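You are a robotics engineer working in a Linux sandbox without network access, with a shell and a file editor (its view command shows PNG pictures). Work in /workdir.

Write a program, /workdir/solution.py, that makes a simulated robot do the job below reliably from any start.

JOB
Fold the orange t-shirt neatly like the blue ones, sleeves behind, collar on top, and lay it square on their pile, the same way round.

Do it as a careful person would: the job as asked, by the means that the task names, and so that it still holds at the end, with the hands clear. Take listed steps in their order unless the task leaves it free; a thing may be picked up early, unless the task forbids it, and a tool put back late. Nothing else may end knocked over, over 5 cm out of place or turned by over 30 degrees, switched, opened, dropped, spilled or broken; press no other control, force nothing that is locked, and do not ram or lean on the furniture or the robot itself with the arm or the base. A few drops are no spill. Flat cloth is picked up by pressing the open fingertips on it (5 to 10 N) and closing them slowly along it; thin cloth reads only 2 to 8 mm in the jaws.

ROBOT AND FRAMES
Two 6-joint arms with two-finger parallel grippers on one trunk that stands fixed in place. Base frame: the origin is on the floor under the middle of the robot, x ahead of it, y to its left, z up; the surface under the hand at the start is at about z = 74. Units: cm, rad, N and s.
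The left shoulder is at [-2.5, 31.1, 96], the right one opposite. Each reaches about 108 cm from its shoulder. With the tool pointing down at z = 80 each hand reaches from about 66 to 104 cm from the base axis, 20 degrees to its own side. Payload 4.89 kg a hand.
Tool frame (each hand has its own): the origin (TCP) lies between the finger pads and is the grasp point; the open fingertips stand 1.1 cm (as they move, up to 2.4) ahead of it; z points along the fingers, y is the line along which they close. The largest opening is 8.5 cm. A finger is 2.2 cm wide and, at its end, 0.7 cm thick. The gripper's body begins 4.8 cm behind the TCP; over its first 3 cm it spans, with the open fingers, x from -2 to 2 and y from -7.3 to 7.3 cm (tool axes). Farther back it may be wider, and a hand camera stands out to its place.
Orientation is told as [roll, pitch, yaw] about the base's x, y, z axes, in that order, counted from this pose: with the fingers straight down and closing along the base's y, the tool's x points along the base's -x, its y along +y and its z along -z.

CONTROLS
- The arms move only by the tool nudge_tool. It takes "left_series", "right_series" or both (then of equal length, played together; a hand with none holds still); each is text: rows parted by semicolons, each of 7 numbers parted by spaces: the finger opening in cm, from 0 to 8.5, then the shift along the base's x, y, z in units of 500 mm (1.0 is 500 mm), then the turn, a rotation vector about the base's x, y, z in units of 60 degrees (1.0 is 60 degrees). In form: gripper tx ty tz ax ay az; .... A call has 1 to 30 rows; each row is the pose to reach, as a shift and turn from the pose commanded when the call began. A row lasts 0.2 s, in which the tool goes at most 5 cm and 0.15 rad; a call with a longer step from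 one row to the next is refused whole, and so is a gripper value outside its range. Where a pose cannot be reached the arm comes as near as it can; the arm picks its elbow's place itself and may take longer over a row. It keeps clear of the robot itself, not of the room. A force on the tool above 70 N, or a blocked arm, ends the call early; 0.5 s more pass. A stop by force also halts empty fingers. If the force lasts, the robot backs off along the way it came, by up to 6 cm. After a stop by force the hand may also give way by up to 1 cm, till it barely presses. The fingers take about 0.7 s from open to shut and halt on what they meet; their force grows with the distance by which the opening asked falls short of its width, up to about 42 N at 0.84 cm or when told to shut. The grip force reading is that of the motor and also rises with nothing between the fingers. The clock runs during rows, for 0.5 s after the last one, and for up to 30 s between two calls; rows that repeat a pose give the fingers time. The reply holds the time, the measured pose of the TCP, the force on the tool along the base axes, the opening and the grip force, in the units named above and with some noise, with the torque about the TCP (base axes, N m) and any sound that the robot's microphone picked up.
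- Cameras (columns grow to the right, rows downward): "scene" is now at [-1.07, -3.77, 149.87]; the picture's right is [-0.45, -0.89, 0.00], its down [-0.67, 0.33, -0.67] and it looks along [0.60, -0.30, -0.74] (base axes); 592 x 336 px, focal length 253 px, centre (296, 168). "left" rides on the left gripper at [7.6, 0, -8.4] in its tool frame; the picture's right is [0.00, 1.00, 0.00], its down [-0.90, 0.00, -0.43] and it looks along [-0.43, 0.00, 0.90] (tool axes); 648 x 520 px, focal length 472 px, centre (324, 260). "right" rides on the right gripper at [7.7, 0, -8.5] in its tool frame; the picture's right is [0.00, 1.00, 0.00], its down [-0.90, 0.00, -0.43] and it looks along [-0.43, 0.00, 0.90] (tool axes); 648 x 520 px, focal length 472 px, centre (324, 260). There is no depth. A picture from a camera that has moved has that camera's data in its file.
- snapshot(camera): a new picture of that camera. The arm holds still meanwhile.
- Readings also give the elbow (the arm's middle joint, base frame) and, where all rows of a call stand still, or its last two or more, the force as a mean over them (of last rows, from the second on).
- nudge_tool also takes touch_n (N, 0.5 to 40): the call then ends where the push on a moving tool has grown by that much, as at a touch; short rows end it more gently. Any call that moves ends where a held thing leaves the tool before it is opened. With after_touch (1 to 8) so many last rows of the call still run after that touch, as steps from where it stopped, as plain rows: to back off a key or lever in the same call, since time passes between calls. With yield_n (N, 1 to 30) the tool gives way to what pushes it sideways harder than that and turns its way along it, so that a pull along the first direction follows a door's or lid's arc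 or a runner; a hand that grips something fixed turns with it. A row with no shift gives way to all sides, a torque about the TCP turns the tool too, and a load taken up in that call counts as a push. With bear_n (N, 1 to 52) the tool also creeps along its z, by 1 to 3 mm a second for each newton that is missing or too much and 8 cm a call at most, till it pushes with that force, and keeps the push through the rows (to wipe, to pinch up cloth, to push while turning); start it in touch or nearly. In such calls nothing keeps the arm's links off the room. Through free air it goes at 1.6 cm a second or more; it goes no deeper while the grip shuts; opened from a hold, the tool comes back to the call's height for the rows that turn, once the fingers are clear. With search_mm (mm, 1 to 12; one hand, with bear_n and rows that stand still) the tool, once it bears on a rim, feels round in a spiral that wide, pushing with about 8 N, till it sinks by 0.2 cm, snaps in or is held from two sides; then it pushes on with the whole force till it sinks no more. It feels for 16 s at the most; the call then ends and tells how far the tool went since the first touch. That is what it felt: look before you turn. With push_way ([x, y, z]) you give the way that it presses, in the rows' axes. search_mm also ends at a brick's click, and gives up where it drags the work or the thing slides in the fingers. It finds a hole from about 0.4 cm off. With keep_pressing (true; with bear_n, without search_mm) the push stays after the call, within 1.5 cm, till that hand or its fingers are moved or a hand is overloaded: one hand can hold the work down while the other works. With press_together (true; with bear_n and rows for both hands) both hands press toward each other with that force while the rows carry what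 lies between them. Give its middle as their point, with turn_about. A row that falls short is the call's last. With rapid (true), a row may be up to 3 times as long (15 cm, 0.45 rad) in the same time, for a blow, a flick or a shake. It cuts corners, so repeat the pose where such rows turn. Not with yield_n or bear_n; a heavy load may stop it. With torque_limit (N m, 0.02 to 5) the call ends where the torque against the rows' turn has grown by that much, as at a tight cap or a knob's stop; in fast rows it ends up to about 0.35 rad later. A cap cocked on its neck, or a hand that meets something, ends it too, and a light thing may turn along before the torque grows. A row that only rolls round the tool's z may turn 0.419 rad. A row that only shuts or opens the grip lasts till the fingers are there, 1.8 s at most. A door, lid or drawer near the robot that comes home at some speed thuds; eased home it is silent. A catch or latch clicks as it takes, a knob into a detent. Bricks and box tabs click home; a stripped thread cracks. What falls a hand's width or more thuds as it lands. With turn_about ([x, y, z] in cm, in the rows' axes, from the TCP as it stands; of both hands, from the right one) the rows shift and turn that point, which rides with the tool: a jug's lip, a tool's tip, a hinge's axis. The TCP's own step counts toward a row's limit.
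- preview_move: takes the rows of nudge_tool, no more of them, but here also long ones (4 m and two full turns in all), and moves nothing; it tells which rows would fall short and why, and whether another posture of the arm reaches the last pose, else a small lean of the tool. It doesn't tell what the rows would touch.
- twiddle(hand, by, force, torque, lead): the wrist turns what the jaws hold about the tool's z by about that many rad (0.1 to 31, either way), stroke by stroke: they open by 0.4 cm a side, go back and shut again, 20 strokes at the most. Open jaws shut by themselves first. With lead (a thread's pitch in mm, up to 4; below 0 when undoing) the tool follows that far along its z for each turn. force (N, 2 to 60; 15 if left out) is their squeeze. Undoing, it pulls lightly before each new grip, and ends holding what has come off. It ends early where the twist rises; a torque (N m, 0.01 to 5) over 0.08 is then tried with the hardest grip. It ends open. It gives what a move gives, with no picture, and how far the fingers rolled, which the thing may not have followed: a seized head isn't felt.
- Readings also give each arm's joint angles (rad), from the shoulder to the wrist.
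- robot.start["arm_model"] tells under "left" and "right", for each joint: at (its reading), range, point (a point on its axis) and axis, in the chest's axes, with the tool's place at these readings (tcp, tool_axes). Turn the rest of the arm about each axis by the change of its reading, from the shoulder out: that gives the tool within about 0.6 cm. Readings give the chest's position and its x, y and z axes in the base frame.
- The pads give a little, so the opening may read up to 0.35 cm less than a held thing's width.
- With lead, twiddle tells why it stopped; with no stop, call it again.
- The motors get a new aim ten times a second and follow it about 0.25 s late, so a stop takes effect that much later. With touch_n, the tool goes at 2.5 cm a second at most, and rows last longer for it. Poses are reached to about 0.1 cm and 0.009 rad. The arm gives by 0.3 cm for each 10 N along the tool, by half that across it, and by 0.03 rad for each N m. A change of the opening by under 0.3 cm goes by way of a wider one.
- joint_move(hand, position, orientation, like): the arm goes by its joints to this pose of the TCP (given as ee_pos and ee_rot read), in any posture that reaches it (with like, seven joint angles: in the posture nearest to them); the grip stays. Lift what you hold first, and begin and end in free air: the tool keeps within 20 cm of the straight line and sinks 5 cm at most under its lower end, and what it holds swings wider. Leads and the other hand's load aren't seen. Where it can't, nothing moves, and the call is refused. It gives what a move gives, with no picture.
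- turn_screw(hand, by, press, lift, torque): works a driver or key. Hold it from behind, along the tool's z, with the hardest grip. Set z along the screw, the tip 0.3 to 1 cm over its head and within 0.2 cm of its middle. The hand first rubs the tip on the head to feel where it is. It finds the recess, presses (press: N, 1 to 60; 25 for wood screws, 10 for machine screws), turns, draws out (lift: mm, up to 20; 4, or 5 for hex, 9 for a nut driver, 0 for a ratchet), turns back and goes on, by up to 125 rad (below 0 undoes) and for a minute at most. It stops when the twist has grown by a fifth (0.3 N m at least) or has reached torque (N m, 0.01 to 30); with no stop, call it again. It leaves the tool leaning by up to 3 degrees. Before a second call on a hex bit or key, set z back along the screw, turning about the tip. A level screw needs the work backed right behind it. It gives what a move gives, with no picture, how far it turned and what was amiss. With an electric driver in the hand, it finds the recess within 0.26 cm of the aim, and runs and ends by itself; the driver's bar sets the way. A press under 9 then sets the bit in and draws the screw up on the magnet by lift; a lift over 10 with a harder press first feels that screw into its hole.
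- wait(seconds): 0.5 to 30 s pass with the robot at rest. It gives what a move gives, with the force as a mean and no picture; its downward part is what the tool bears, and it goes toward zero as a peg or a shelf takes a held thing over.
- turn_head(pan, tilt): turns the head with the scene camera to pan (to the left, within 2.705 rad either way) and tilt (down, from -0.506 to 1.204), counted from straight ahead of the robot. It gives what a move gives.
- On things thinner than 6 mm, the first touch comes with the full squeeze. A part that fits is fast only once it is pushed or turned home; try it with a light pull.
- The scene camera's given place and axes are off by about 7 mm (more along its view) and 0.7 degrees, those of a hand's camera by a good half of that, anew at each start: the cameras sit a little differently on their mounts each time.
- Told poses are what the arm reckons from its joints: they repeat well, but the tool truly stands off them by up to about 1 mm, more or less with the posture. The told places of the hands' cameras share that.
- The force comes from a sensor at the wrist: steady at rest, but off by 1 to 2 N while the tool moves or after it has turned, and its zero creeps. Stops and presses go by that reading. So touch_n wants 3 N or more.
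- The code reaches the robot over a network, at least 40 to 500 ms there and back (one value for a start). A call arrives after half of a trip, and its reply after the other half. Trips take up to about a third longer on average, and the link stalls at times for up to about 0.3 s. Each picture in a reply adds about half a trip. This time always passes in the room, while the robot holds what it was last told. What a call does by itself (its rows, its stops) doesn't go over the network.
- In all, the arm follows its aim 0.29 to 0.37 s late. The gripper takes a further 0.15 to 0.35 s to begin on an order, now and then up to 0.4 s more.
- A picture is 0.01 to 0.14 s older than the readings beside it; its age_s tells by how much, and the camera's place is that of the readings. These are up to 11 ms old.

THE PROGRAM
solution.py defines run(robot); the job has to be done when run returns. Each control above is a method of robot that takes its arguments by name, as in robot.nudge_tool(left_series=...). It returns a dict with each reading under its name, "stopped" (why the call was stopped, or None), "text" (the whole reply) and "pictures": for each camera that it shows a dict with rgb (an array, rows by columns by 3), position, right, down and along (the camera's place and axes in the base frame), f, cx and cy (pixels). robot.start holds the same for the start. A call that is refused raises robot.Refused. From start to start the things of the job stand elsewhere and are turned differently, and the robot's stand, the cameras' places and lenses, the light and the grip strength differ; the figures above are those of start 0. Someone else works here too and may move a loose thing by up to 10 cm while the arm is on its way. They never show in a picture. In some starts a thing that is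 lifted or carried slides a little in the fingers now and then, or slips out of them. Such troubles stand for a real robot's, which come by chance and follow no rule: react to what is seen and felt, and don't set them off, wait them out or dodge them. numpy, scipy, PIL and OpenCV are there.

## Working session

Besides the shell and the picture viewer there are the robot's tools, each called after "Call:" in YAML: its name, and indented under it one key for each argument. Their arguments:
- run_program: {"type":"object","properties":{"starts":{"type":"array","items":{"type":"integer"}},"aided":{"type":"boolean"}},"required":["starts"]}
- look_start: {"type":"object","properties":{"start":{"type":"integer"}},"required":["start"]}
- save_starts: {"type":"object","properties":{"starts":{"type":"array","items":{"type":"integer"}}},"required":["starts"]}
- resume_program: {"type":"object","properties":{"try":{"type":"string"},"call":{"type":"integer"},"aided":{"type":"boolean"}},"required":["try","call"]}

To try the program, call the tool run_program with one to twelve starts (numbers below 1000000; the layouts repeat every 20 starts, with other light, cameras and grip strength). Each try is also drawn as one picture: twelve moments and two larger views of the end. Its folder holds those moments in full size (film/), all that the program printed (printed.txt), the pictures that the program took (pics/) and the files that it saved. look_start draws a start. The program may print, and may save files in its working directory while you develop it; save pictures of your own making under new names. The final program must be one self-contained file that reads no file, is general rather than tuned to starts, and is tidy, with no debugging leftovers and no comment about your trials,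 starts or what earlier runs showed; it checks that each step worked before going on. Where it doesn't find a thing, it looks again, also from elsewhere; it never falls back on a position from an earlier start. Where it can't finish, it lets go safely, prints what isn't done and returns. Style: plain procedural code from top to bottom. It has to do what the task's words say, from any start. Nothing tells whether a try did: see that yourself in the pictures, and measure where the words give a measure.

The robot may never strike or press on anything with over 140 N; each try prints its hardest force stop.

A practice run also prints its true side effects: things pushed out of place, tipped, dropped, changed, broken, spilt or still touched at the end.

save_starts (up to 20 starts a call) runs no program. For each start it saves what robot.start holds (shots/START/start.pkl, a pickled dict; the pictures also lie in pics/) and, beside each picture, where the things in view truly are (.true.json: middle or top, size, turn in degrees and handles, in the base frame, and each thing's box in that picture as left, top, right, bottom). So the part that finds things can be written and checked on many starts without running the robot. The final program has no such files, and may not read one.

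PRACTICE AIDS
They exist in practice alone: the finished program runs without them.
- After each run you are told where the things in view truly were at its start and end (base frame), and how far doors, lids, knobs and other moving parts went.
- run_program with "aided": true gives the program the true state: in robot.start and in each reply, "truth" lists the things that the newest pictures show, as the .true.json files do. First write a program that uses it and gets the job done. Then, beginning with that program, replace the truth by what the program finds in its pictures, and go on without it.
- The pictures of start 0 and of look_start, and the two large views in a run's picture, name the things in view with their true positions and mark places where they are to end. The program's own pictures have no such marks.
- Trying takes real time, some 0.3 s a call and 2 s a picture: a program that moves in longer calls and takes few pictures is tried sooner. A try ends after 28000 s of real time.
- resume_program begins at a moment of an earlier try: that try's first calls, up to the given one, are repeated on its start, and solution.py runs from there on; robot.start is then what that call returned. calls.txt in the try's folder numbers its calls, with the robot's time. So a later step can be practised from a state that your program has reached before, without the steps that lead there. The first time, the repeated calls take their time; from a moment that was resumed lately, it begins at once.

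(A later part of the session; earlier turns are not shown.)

View /tmp/a.png

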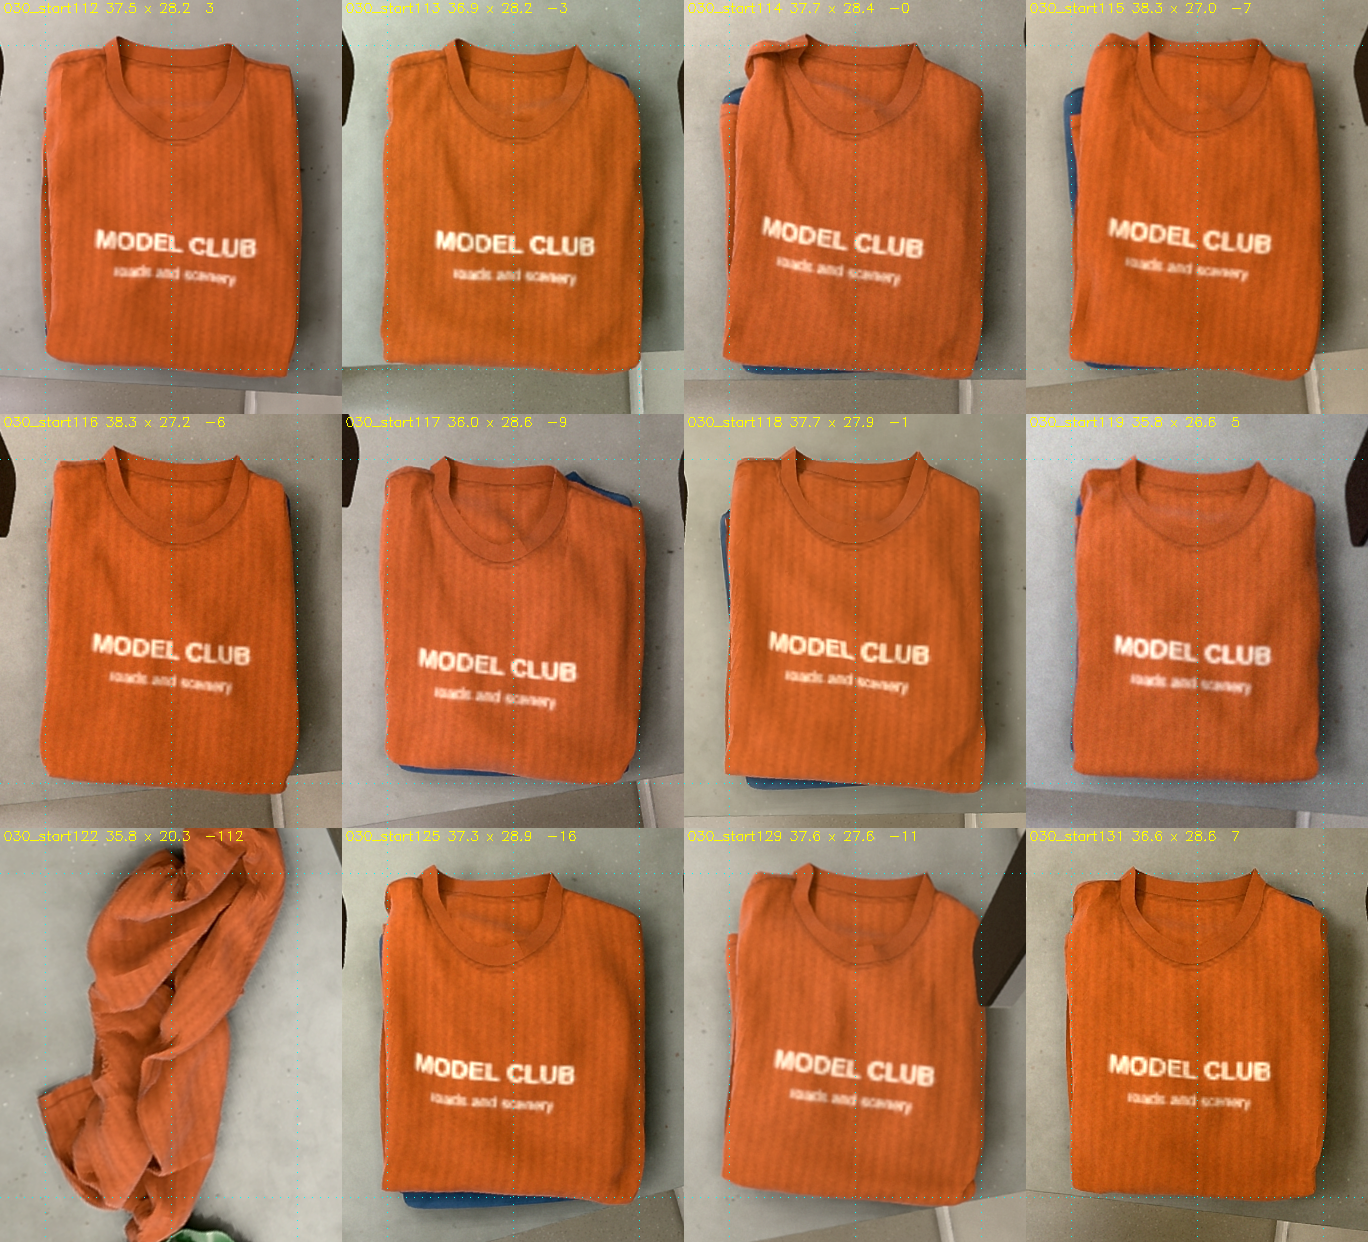

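```bash
cd /workdir; ls runs | tail -15; ls runs/030_start122 runs/030_start122/film runs/030_start122/pics | head -100; cat runs/030_start122/printed.txt | head -40; cut -c1-220 runs/030_start122/calls.txt | head -90
```

```text
029_start55
029_start56
029_start58
030_start112
030_start113
030_start114
030_start115
030_start116
030_start117
030_start118
030_start119
030_start122
030_start125
030_start129
030_start131
runs/030_start122:
calls.txt
film
film.png
pics
printed.txt
solution.py

runs/030_start122/film:
00_0s.png
01_29s.png
02_47s.png
03_72s.png
04_104s.png
05_127s.png
06_161s.png
07_191s.png
08_240s.png
09_303s.png
10_360s.png
11_428s.png

runs/030_start122/pics:
000_left.json
000_left.png
000_right.json
000_right.png
000_scene.json
000_scene.png
002_right.json
002_right.png
005_right.json
005_right.png
007_right.json
007_right.png
016_left.json
016_left.png
030_right.json
030_right.png
050_right.json
050_right.png
059_right.json
059_right.png
068_right.json
068_right.png
077_right.json
077_right.png
086_right.json
086_right.png
095_right.json
095_right.png
103_right.json
103_right.png
107_right.json
107_right.png
110_right.json
110_right.png
118_right.json
118_right.png
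126_right.json
126_right.png
134_right.json
134_right.png
142_right.json
142_right.png
150_right.json
150_right.png
158_right.json
158_right.png
163_right.json
163_right.png
165_right.json
165_right.png
173_right.json
173_right.png
180_right.json
180_right.png
188_right.json
188_right.png
196_right.json
196_right.png
204_right.json
204_right.png
211_right.json
211_right.png
This attempt failed: stopped in row 7 (right hand): the force on the tool passed its limit at 187 N (the readings are from after the stop); the commanded pose is now the measured one
Opening the shirt again: the right hand holds no cloth
Opening the shirt again: the right hand holds no cloth
Opening the shirt again: the right hand holds no cloth
Opening the shirt again: the right hand holds no cloth
Opening the shirt again: the right hand holds no cloth
Opening the shirt again: the right hand holds no cloth
This attempt failed: the shirt does not open out
Opening the shirt again: the right hand holds no cloth
Opening the shirt again: the right hand holds no cloth
Opening the shirt again: the right hand holds no cloth
Opening the shirt again: the right hand holds no cloth
Opening the shirt again: the right hand holds no cloth
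Opening the shirt again: the right hand holds no cloth
This attempt failed: the shirt does not open out
Opening the shirt again: the right hand holds no cloth
Opening the shirt again: the right hand holds no cloth
Opening the shirt again: the right hand holds no cloth
Opening the shirt again: the right hand holds no cloth
Opening the shirt again: the right hand holds no cloth
Opening the shirt again: the right hand holds no cloth
This attempt failed: the shirt does not open out
Not done: the shirt does not lie folded on the pile.
1 2.8 s nudge_tool
2 2.9 s snapshot
3 6.5 s nudge_tool
4 6.7 s snapshot
5 11.1 s nudge_tool
6 11.3 s snapshot
7 16.0 s nudge_tool
8 17.2 s nudge_tool
9 21.2 s nudge_tool
10 28.9 s nudge_tool
11 30.8 s nudge_tool
12 31.0 s snapshot
13 34.3 s nudge_tool
14 35.5 s nudge_tool
15 39.5 s nudge_tool
16 44.4 s nudge_tool
17 46.8 s nudge_tool
18 52.8 s nudge_tool
19 55.1 s nudge_tool
20 60.5 s nudge_tool
21 60.6 s snapshot
22 66.9 s nudge_tool
23 68.0 s nudge_tool
24 72.0 s nudge_tool
25 74.4 s nudge_tool
26 81.0 s nudge_tool
27 83.0 s nudge_tool
28 84.8 s nudge_tool
29 85.8 s nudge_tool
30 89.1 s nudge_tool
31 95.9 s nudge_tool
32 98.1 s nudge_tool
33 100.2 s nudge_tool
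34 104.3 s nudge_tool
35 104.5 s snapshot
36 109.6 s nudge_tool
37 110.8 s nudge_tool
38 114.8 s nudge_tool
39 116.6 s nudge_tool
40 118.4 s nudge_tool
41 122.5 s nudge_tool
42 122.6 s snapshot
43 127.2 s nudge_tool
44 128.6 s nudge_tool
45 132.6 s nudge_tool
46 134.4 s nudge_tool
47 136.2 s nudge_tool
48 139.4 s nudge_tool
49 139.6 s snapshot
50 144.2 s nudge_tool
51 145.5 s nudge_tool
52 149.5 s nudge_tool
53 151.2 s nudge_tool
54 153.2 s nudge_tool
55 156.7 s nudge_tool
56 156.8 s snapshot
57 161.4 s nudge_tool
58 162.7 s nudge_tool
59 166.7 s nudge_tool
60 168.5 s nudge_tool
61 170.5 s nudge_tool
62 173.9 s nudge_tool
63 174.1 s snapshot
64 178.7 s nudge_tool
65 179.9 s nudge_tool
66 183.9 s nudge_tool
67 185.7 s nudge_tool
68 187.6 s nudge_tool
69 190.8 s nudge_tool
70 190.9 s snapshot
71 195.5 s nudge_tool
72 196.7 s nudge_tool
73 200.7 s nudge_tool
74 202.4 s nudge_tool
75 204.2 s nudge_tool
76 207.6 s nudge_tool
77 207.8 s snapshot
78 209.7 s nudge_tool
79 210.8 s nudge_tool
80 212.4 s nudge_tool
81 212.6 s snapshot
82 213.7 s nudge_tool
83 213.8 s snapshot
84 218.4 s nudge_tool
85 219.6 s nudge_tool
86 223.6 s nudge_tool
87 225.3 s nudge_tool
88 227.1 s nudge_tool
89 230.4 s nudge_tool
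90 230.6 s snapshot
```

```bash
cd /workdir; cat solution.py | sed -n 1,520p
```

```text
"""Open a crumpled orange t-shirt, fold it like the blue ones and put it on their pile.

Lengths are in cm and angles in degrees, in the robot's base frame.
"""
import cv2
import numpy as np
from scipy.optimize import least_squares
from scipy.spatial import cKDTree
from scipy.spatial.transform import Rotation

TABLE, SHELF = 74.0, 134.0
PILE_TOP = 3.9
HANDS = ("left", "right")
SIDE = {"left": 1, "right": -1}

# Arms: wrist centre to TCP, wrist link, sideways offset, and the usable length of the two long links.
TOOL, WRIST, OFFSET, REACH = 24.2, 10.0, 13.4, 80.0
TIP = 2.4

# Half of the flat shirt's outline as (up from the hem, out from the middle), from the neck to the hem.
HALF_SHIRT = np.array([(62.8, 0), (63.3, 4.5), (65, 7.9), (63.4, 9.5), (57.5, 21), (52.5, 29.5), (46.5, 37),
                       (36.8, 28.3), (40, 23.5), (0, 23.5), (0, 0)])
PRINT_WIDTH = 18.0

# How far a neat fold may be off the pile's size and edges, and how far anything may stick out of it.
NEAT, STICKING_OUT = 2.5, 1.5

# The long strip is made narrower by this much a side at the hem, which then stays hidden under the top half.
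TAPER = 1.5

# Plan views cover this part of the base frame, with so many pixels to the cm.
PLAN_FROM, PLAN_TO, PLAN_SCALE = np.array([10.0, -135.0]), np.array([125.0, 35.0]), 5

# The robot, its newest reading, and the finger openings last asked for.
now = {}

# What has been seen of the table and of the other things on it.
room = {}


# ---------------------------------------------------------------- geometry

def unit(v):
    return np.asarray(v, float) / np.linalg.norm(v)


def way(angle):
    return np.array([np.cos(np.radians(angle)), np.sin(np.radians(angle))])


def heading(v):
    return np.degrees(np.arctan2(v[1], v[0]))


def wrap(angle, period=360):
    return (angle + period / 2) % period - period / 2


def axes(angle):
    """Rows: the direction at this angle and the one to its left."""
    return np.array([way(angle), way(angle + 90)])


def above(xy, height):
    return np.array([xy[0], xy[1], TABLE + height])


def on(box, along, across):
    """A point in a box's own axes. A box is a middle, the heading of its length, a length and a width."""
    return box[0] + np.array([along, across]) @ axes(box[1])


def within(box, points):
    """Points told along and across a box."""
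    return (points - box[0]) @ axes(box[1]).T


def carried(points, box, moved):
    """Where points go that ride with a box."""
    return within(box, points) @ axes(moved[1]) + moved[0]


# ---------------------------------------------------------------- moving

class Trouble(Exception):
    """A step did not work."""


def ask(control, **arguments):
    now["reading"] = getattr(now["robot"], control)(**arguments)
    return now["reading"]


def leaning(angle, toward):
    """The turn that makes downward fingers point by this angle toward a heading."""
    return Rotation.from_rotvec(np.radians(angle) * np.r_[way(toward - 90), 0])


def yawed(angle):
    return Rotation.from_euler("z", angle, degrees=True)


def pointing(turn):
    return turn.apply([0, 0, -1])


def pose_of(hand):
    """A pose is the place of the closed fingertips, the hand's turn from fingers down, and its opening."""
    turn = Rotation.from_euler("xyz", now["reading"][hand + "_ee_rot"])
    return np.array(now["reading"][hand + "_ee_pos"]) + TIP * pointing(turn), turn, now["opening"][hand]


def tip_of(hand):
    return pose_of(hand)[0]


def arm_heading(hand, point):
    out = point[:2] - now["base"][hand][:2]
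    return heading(out) + SIDE[hand] * np.degrees(np.arcsin(OFFSET / max(np.linalg.norm(out), OFFSET)))


def extension(hand, tip, along):
    """How far the two long links must span to put the fingertips there, pointing along this way."""
    wrist = tip - (TOOL + TIP) * along
    normal = np.r_[way(arm_heading(hand, wrist) + 90), 0]
    span = wrist - WRIST * unit(np.cross(along, normal)) - now["base"][hand]
    return np.linalg.norm(span - normal * (span @ normal))


def from_left_arm(xy):
    return np.linalg.norm(xy - now["base"]["left"][:2])


def within_reach(hand, tip, turn, toward=None):
    """The turn, leaned outward by as much as the arm needs to put the fingertips there and to miss the shelf."""
    toward = arm_heading(hand, tip) if toward is None else toward
    tried = []
    for lean in range(0, int(min(52 + 2 * (tip[2] - TABLE), 90)), 2):
        leaned = leaning(lean, toward) * turn
        wrist = tip - (TOOL + TIP) * pointing(leaned)
        at_shelf = max(0, min(wrist[0] + 13 - room["shelf"], wrist[2] + 13 - SHELF))
        tried.append((extension(hand, tip, pointing(leaned)) + 100 * at_shelf, lean, leaned))
        if tried[-1][0] < REACH:
            break
    return min(tried)[2]


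def pose(hand, xy, height, yaw, opening=None, least=0, toward=None):
    """The pose with the fingertips at a place over the table, leaning outward by at least so much."""
    tip = above(xy, height)
    toward = arm_heading(hand, tip) if toward is None else toward
    return tip, within_reach(hand, tip, leaning(least, toward) * yawed(yaw), toward), opening


def shifted(hand, by, opening=None):
    tip, turn, _ = pose_of(hand)
    return tip + by, within_reach(hand, tip + by, turn), opening


def series(first, poses):
    rows = []
    for tip, turn, opening in poses:
        shift = tip - TIP * pointing(turn) - first[0] + TIP * pointing(first[1])
        row = [opening, *(shift / 50), *((turn * first[1].inv()).as_rotvec() / np.radians(60))]
        rows.append(" ".join(f"{value:.5f}" for value in row))
    return "; ".join(rows)


def play(rows, **options):
    """Send each hand through its poses, one to a row."""
    rows = {hand: [pose_of(hand)] + poses for hand, poses in rows.items()}
    for i in range(0, max(map(len, rows.values())) - 1, 30):
        texts = {hand + "_series": series(poses[i], poses[i + 1:i + 31]) for hand, poses in rows.items()}
        stopped = ask("nudge_tool", **texts, **options)["stopped"]
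        if stopped and "touch_n" in options:
            return
        if stopped:
            raise Trouble(stopped)


def travel(ways, step=4.6, rest=0, **options):
    """Move the hands in step through their lists of poses, in straight lines."""
    rows = {hand: [pose_of(hand)] for hand in ways}
    for i in range(max(map(len, ways.values()))):
        legs = {}
        for hand, poses in ways.items():
            (tip, turn, opening), goal = rows[hand][-1], poses[min(i, len(poses) - 1)]
            legs[hand] = (tip, turn, goal[0] - tip, (goal[1] * turn.inv()).as_rotvec(),
                          opening if goal[2] is None else goal[2])
        count = max(1 + int(max(np.linalg.norm(leg[2]) / step, np.linalg.norm(leg[3]) / 0.14)) for leg in legs.values())
        for hand, (tip, turn, shift, twist, opening) in legs.items():
            rows[hand] += [(tip + part * shift, Rotation.from_rotvec(part * twist) * turn, opening)
                           for part in np.arange(1, count + 1) / count]
    for hand in ways:
        now["opening"][hand] = rows[hand][-1][2]
    play({hand: poses[1:] + poses[-1:] * rest for hand, poses in rows.items()}, **options)
    for hand in ways:
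        if not options and np.linalg.norm(tip_of(hand) - rows[hand][-1][0]) > 4:
            raise Trouble(f"the {hand} hand fell short")


def force_zero(*hands):
    """The highest push along the fingers that these hands read while they touch nothing."""
    return max(-pointing(pose_of(hand)[1]) @ now["reading"][hand + "_contact_force"] for hand in hands)


def pinch(spots, opening, surface=0.0, even=False, lean=(0, 0)):
    """Press on the cloth and gather it at a spot: from both sides if even, else one finger sweeps in from the edge.

    For each hand: the spot, the heading along which the fingers close on it, and roughly the yaw wanted.
    The lean, an angle and a heading, is the right hand's.
    """
    ways, rows = {}, {}
    sweep = 0 if even else opening / 2
    for hand, (spot, inward, near) in spots.items():
        yaw = near + wrap(inward + 90 - near, 180)
        outward = arm_heading(hand, spot)
        tip = above(spot - sweep * way(inward), surface + 0.6)
        turn = leaning(*lean) * yawed(yaw) if hand == "right" else yawed(yaw)
        turn = within_reach(hand, above(spot, -1), turn, outward + wrap(yaw - outward, 180))
        tip[2] += 1.1 * abs(turn.apply([1, 0, 0])[2])
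        ways[hand] = [(tip + [0, 0, 10], within_reach(hand, tip + [0, 0, 10], turn), opening)]
        ways[hand] += [(tip + [0, 0, up], turn, None) for up in (3, 1, 0)]
    travel({hand: poses[:2] for hand, poses in ways.items()}, rest=2)
    zero = force_zero(*spots)
    travel({hand: poses[2:] for hand, poses in ways.items()})
    for hand, (_, inward, _) in spots.items():
        tip, turn, _ = pose_of(hand)
        creep, along = turn.apply([0.2, 0, 0]), np.r_[sweep * way(inward), 0]
        parts = np.r_[np.zeros(4), np.linspace(0, 1, 10), 1, 1]
        rows[hand] = [(tip + part * along + (1 - k % 2) * creep, turn, opening * (1 - part))
                      for k, part in enumerate(parts)]
        now["opening"][hand] = 0.0
    play(rows, bear_n=float(np.clip(7 + zero, 1, 40)))


def holds(hand, least=0.08):
    return now["opening"][hand] == 0 and least < now["reading"][hand + "_width"] < 3


def check_hold(*hands):
    for hand in hands:
        if not holds(hand):
            raise Trouble(f"the {hand} hand holds no cloth")


def stretch(most=8.0, force=4):
    """Draw the hands apart till the cloth is taut; gives the distance between them."""
    apart = unit(tip_of("left") - tip_of("right"))
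    travel({hand: [shifted(hand, SIDE[hand] * most * apart)] for hand in HANDS}, step=0.5, touch_n=force)
    check_hold(*HANDS)
    return np.linalg.norm(tip_of("left") - tip_of("right"))


def let_go(outward, opening=4.0):
    """Open each hand toward the cloth's edge, given as a heading, and lift it off."""
    steps = [(0.25, 0), (1.0, 0), (1.8, 0), (2.1, 0.2), (2.3, 1.5), (2.3, 10)]
    travel({hand: [shifted(hand, np.r_[out * way(angle), up], opening) for out, up in steps]
            for hand, angle in outward.items()})


# ---------------------------------------------------------------- seeing

def plan_view(picture, height=0.4):
    """The picture projected on a level plane (rows along x, columns along y), with the table made mid grey."""
    xs, ys = (np.arange(a, b, 1 / PLAN_SCALE, dtype=np.float32) for a, b in zip(PLAN_FROM, PLAN_TO))
    eye = picture["position"]
    u, v, depth = (np.add.outer((xs - eye[0]) * a[0], (ys - eye[1]) * a[1] + (TABLE + height - eye[2]) * a[2])
                   for a in (picture["right"], picture["down"], picture["along"]))
    zoom = picture["f"] / np.maximum(depth, 0.01)
    view = cv2.remap(cv2.GaussianBlur(picture["rgb"].astype(np.float32), (0, 0), 0.7),
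                     np.float32(u * zoom + picture["cx"] - 0.5), np.float32(v * zoom + picture["cy"] - 0.5),
                     cv2.INTER_LINEAR)
    some = view[::6, ::6].reshape(-1, 3)
    grey = some[(some.min(1) > 40) & (some.max(1) < 1.6 * some.min(1))]
    return view * np.float32(128 / np.median(grey, 0)) if len(grey) > 20 else view


def colour_mask(view, colour):
    r, g, b = cv2.split(view + 6)
    if colour == "orange":
        mask = (r > 1.6 * g) & (r > 1.9 * b) & (r > 40)
    elif colour == "blue":
        mask = (b > 1.4 * r) & (b > 1.15 * g) & (b > 28) & (g < 140)
    else:
        mask = (g > 1.2 * r) & (g > 1.15 * b) & (g > 35)
    return cv2.morphologyEx(np.uint8(mask), cv2.MORPH_OPEN, np.ones((3, 3)))


def outline(view, *colours, least=60):
    """The border of the largest patch of these colours, as points in order; None if there is no such patch."""
    gap = 15 if "green" in colours else 1 + 2 * len(colours)
    mask = np.max([colour_mask(view, colour) for colour in colours], 0)
    mask = cv2.morphologyEx(mask, cv2.MORPH_CLOSE, np.ones((gap, gap)))
    borders = cv2.findContours(mask, cv2.RETR_EXTERNAL, cv2.CHAIN_APPROX_NONE)[0]
    border = max(borders, key=cv2.contourArea, default=None)
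    if border is None or cv2.contourArea(border) < least * PLAN_SCALE ** 2:
        return None
    return border[:, 0, ::-1] / PLAN_SCALE + PLAN_FROM


def pixels(points):
    return np.int32(np.round((points - PLAN_FROM) * PLAN_SCALE))


def touching(mask, points, within):
    """For each point, whether it is this near to the mask."""
    size = 1 + 2 * int(within * PLAN_SCALE)
    return cv2.dilate(np.uint8(mask), np.ones((size, size)))[tuple(pixels(points).T)] > 0


def depth_in(border, points):
    """How far each point lies inside a border; below zero outside it."""
    border = np.float32(border[::4])
    return np.array([cv2.pointPolygonTest(border, tuple(point), True) for point in points])


def area(points):
    return cv2.contourArea(np.float32(points))


def middle(points):
    m = cv2.moments(np.float32(points))
    return np.array([m["m10"], m["m01"]]) / m["m00"]


def farthest(points, direction, band=0.4):
    reach = points @ unit(direction)
    best = points[reach.argmax()]
    return points[(reach > reach.max() - band) & (np.linalg.norm(points - best, axis=1) < 3)].mean(0)


def polyline(corners, step=0.5):
    run = np.r_[0, np.cumsum(np.linalg.norm(np.diff(corners, axis=0), axis=1))]
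    at = np.arange(0, run[-1], step)
    return np.c_[np.interp(at, run, corners[:, 0]), np.interp(at, run, corners[:, 1])]


def find_collar(border):
    """Match the shape of neck and shoulders: the point between the collar's tips, the way it faces, the misfit."""
    top = HALF_SHIRT[:7] - [HALF_SHIRT[2, 0], 0]
    shape = polyline(np.r_[top[:0:-1] * [1, -1], top])
    shape = shape[abs(shape[:, 1]) < 19]
    tree = cKDTree(border)
    even = polyline(np.r_[border, border[:1]][::3], 1.0)
    guesses = []
    for a, b in zip(even, np.roll(even, -17, 0)):
        centre, angle = (a + b) / 2, heading(b - a) + 90
        if cv2.pointPolygonTest(np.float32(even), tuple(centre + 5 * way(angle)), False) > 0:
            angle += 180
        guesses.append([*centre, angle])

    def gaps(pose):
        return tree.query(shape @ axes(pose[2]) + pose[:2])[0]

    guesses.sort(key=lambda pose: np.mean(gaps(pose) ** 2))
    best = min((least_squares(gaps, pose, diff_step=1e-3, x_scale=[1, 1, 5], max_nfev=20) for pose in guesses[:4]),
               key=lambda fit: fit.cost)
    return best.x[:2], wrap(best.x[2]), np.sqrt(np.mean(best.fun ** 2))


def find_print(view, border):
    """The points of the pale print on the shirt's chest; None if it is not in sight."""
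    inside = np.zeros(view.shape[:2], np.uint8)
    cv2.fillPoly(inside, [pixels(border)[:, ::-1].copy()], 1)
    inside = cv2.erode(inside, np.ones((15, 15))) > 0
    red, green, _ = np.median(view[inside], 0)
    pale = np.argwhere(inside & (view[..., 1] > 1.55 * green) & (view[..., 0] > 0.9 * red))
    return pale / PLAN_SCALE + PLAN_FROM if len(pale) > 5 * PLAN_SCALE ** 2 else None


def faces_up(view, border, collar):
    """Whether the print shows, or the dark seam of the neckline, which hangs lower in front."""
    arcs = np.array([[on(collar, across ** 2 / 14 - low, across) for across in np.linspace(-3, 3, 31)]
                     for low in np.arange(4.4, 12, 0.2)])
    shade = np.log(view[..., 0][tuple(pixels(arcs).T)].mean(0) + 1)
    return find_print(view, border) is not None or (np.minimum(shade[:-6], shade[6:]) - shade[3:-3]).max() > 0.024


def find_hem(border):
    """The edge nearest to the robot: its middle, the heading from it into the shirt, and its width."""
    angle = 0
    for _ in range(3):
        local = border @ axes(angle).T
        along, across = local[local[:, 0] < local[:, 0].min() + 12].T
        centre, width = (across.max() + across.min()) / 2, np.ptp(across)
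        inner = abs(across - centre) < 0.35 * width
        slope, level = np.polyfit(across[inner] - centre, along[inner], 1)
        place, angle = np.array([level, centre]) @ axes(angle), angle - np.degrees(np.arctan(slope))
    return place, angle, width


def fit_box(border, near=0.0):
    """The rectangle round a folded shirt: its middle, the heading of its length (close to near), length and width."""
    angle = near + wrap(cv2.minAreaRect(np.float32(border))[2] - near, 90)
    for _ in range(2):
        local = border @ axes(angle).T
        low, high = local.min(0), local.max(0)
        centre, size = (low + high) / 2, high - low
        local -= centre
        flanks = [local[(abs(local[:, 0] + 1) < 0.36 * size[0]) & (s * local[:, 1] > 0)] for s in (1, -1)]
        lines = np.array([np.polyfit(*flank.T, 1) for flank in flanks])
        centre = np.array([centre[0], centre[1] + lines[:, 1].mean()]) @ axes(angle)
        angle += np.degrees(np.arctan(lines[:, 0].mean()))
    return centre, angle, size[0], lines[0, 1] - lines[1, 1]


def table_edge(view, pile, axis, nearest, widest, contrast):
    """The least x (axis 0) or y (axis 1) to which the table goes on in a band beside the pile: a step in colour."""
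    low, high = pixels(pile.min(0) - nearest), pixels(pile.max(0))
    band = view.swapaxes(0, axis)[:max(low[axis], 0), max(low[1 - axis], 0):high[1 - axis]]
    rows = np.flatnonzero((band[..., 0] > 0).mean(1) > 0.9)[3:][-widest * PLAN_SCALE:]
    if len(rows) < 8:
        return pile[:, axis].min() - 2 * nearest
    profile = np.log(np.median(band[rows], 1) + 1)
    steps = np.linalg.norm(profile[4:] - profile[:-4], axis=1)
    return PLAN_FROM[axis] + rows[steps.argmax() + 2 if steps.max() > contrast else 0] / PLAN_SCALE


def follow_pile(view, pile):
    """The pile's outline, shifted and turned to match what shows of the pile from under the shirt."""
    seen = outline(view, "blue", "orange")[::4]
    seen = seen[~touching(view.max(2) == 0, seen, 0.8) & (depth_in(pile, seen) > -15)]
    bare = ~touching(colour_mask(view, "orange"), seen, 0.4)
    centre = middle(pile)

    def gaps(move):
        depth = depth_in(pile, (seen - centre - move[:2]) @ axes(move[2]).T + centre)
        return np.r_[depth[bare], np.maximum(depth[~bare], 0), move * [0.5, 0.5, 0.2]]

    move = least_squares(lambda x: gaps(x - 100), np.full(3, 100.0), diff_step=1e-3, x_scale=[1, 1, 3],
                         loss="soft_l1", f_scale=0.5, max_nfev=25).x - 100
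    return (pile - centre) @ axes(move[2]) + centre + move[:2]


# ---------------------------------------------------------------- looking

def picture_from(camera):
    return now["robot"].snapshot(camera=camera)["pictures"][camera]


def parked():
    return pose("left", (40, 24), 32, -30, 8.5)


def overview(colour, height=0.5):
    """Look at the table from high up, if need be from several places: the plan view and the colour's outline."""
    for xy in ((38, -36), (38, -56), (32, -16)):
        travel({"left": [parked()], "right": [pose("right", xy, 70.6, 0, 8.5)]})
        view = plan_view(picture_from("right"), height)
        border = outline(view, colour)
        if border is not None:
            return view, border
    raise Trouble(f"no {colour} shirt is in sight")


def look_down_at(xy, angle=0):
    """A picture from straight above a place, or from as near to that as the right arm gets, facing this way."""
    tip, turn = above(xy - 3 * way(angle), 44), yawed(angle) * leaning(-20, 0)
    while extension("right", tip, pointing(turn)) > REACH or tip[0] > room["shelf"] - 14:
        tip[:2] += unit(now["base"]["right"][:2] - tip[:2])
    travel({"left": [parked()], "right": [(tip, turn, 8.5)]})
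    return picture_from("right")


def seen(border, name):
    if border is None:
        raise Trouble(f"{name} is not in sight")
    return border


def pile_box():
    return fit_box(room["pile"], 15)


def folded_size():
    return np.array(pile_box()[2:]) + [1, 0.4]


def survey():
    """Find the table's edges, the shelf over it, the pile, and the rag that bounds the free space on the left."""
    view, pile = overview("blue", 1.5)
    rag = outline(view, "green")
    if rag is None:
        rag = pile + [0, np.ptp(pile[:, 1]) + 65]
    picture = look_down_at(np.array([middle(pile)[0], pile[:, 1].max() - 14]))
    pile = seen(outline(plan_view(picture, 3), "blue"), "the pile")
    table = plan_view(picture, 0)
    front = table_edge(table, pile, 0, 0.6, 6, 0)
    room.update(front=front, shelf=front + 57, wall=table_edge(table, pile, 1, 3.5, 13, 0.4),
                left=rag[:, 1].min(), rag=rag, pile=pile)


def look_at_pile():
    """Note where the pile is now; gives the picture."""
    picture = look_down_at(on(pile_box(), 2, 0), pile_box()[1])
    room["pile"] = follow_pile(plan_view(picture, 3), room["pile"])
    return picture


def shirt_in(view, angle):
    """The folded shirt's box, lying roughly at this heading, and its outline."""
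    border = seen(outline(view, "orange"), "the shirt")
    return fit_box(border, angle), border


def faults_of(view, box, border, length, width):
    """By how much the folded shirt, which is to have this length and width, is beyond each limit of neatness."""
    pale = find_print(view, border)
    if pale is None:
        return {"the shirt's front is not on top": np.inf}
    across, local = within(box, pale)[:, 1], within(box, border)
    upper = local[local[:, 0] > box[2] / 2 - pile_box()[2]]
    return {"the folded length is off": abs(box[2] - length) - NEAT,
            "the folded width is off": abs(box[3] - width) - NEAT,
            "something sticks out": abs(upper[:, 1]).max() - box[3] / 2 - STICKING_OUT,
            "the collar is off the middle": abs(across.max() + across.min()) / 2 - NEAT,
            "the shirt's front is not smooth": 0.9 * PRINT_WIDTH - np.ptp(across)}
```

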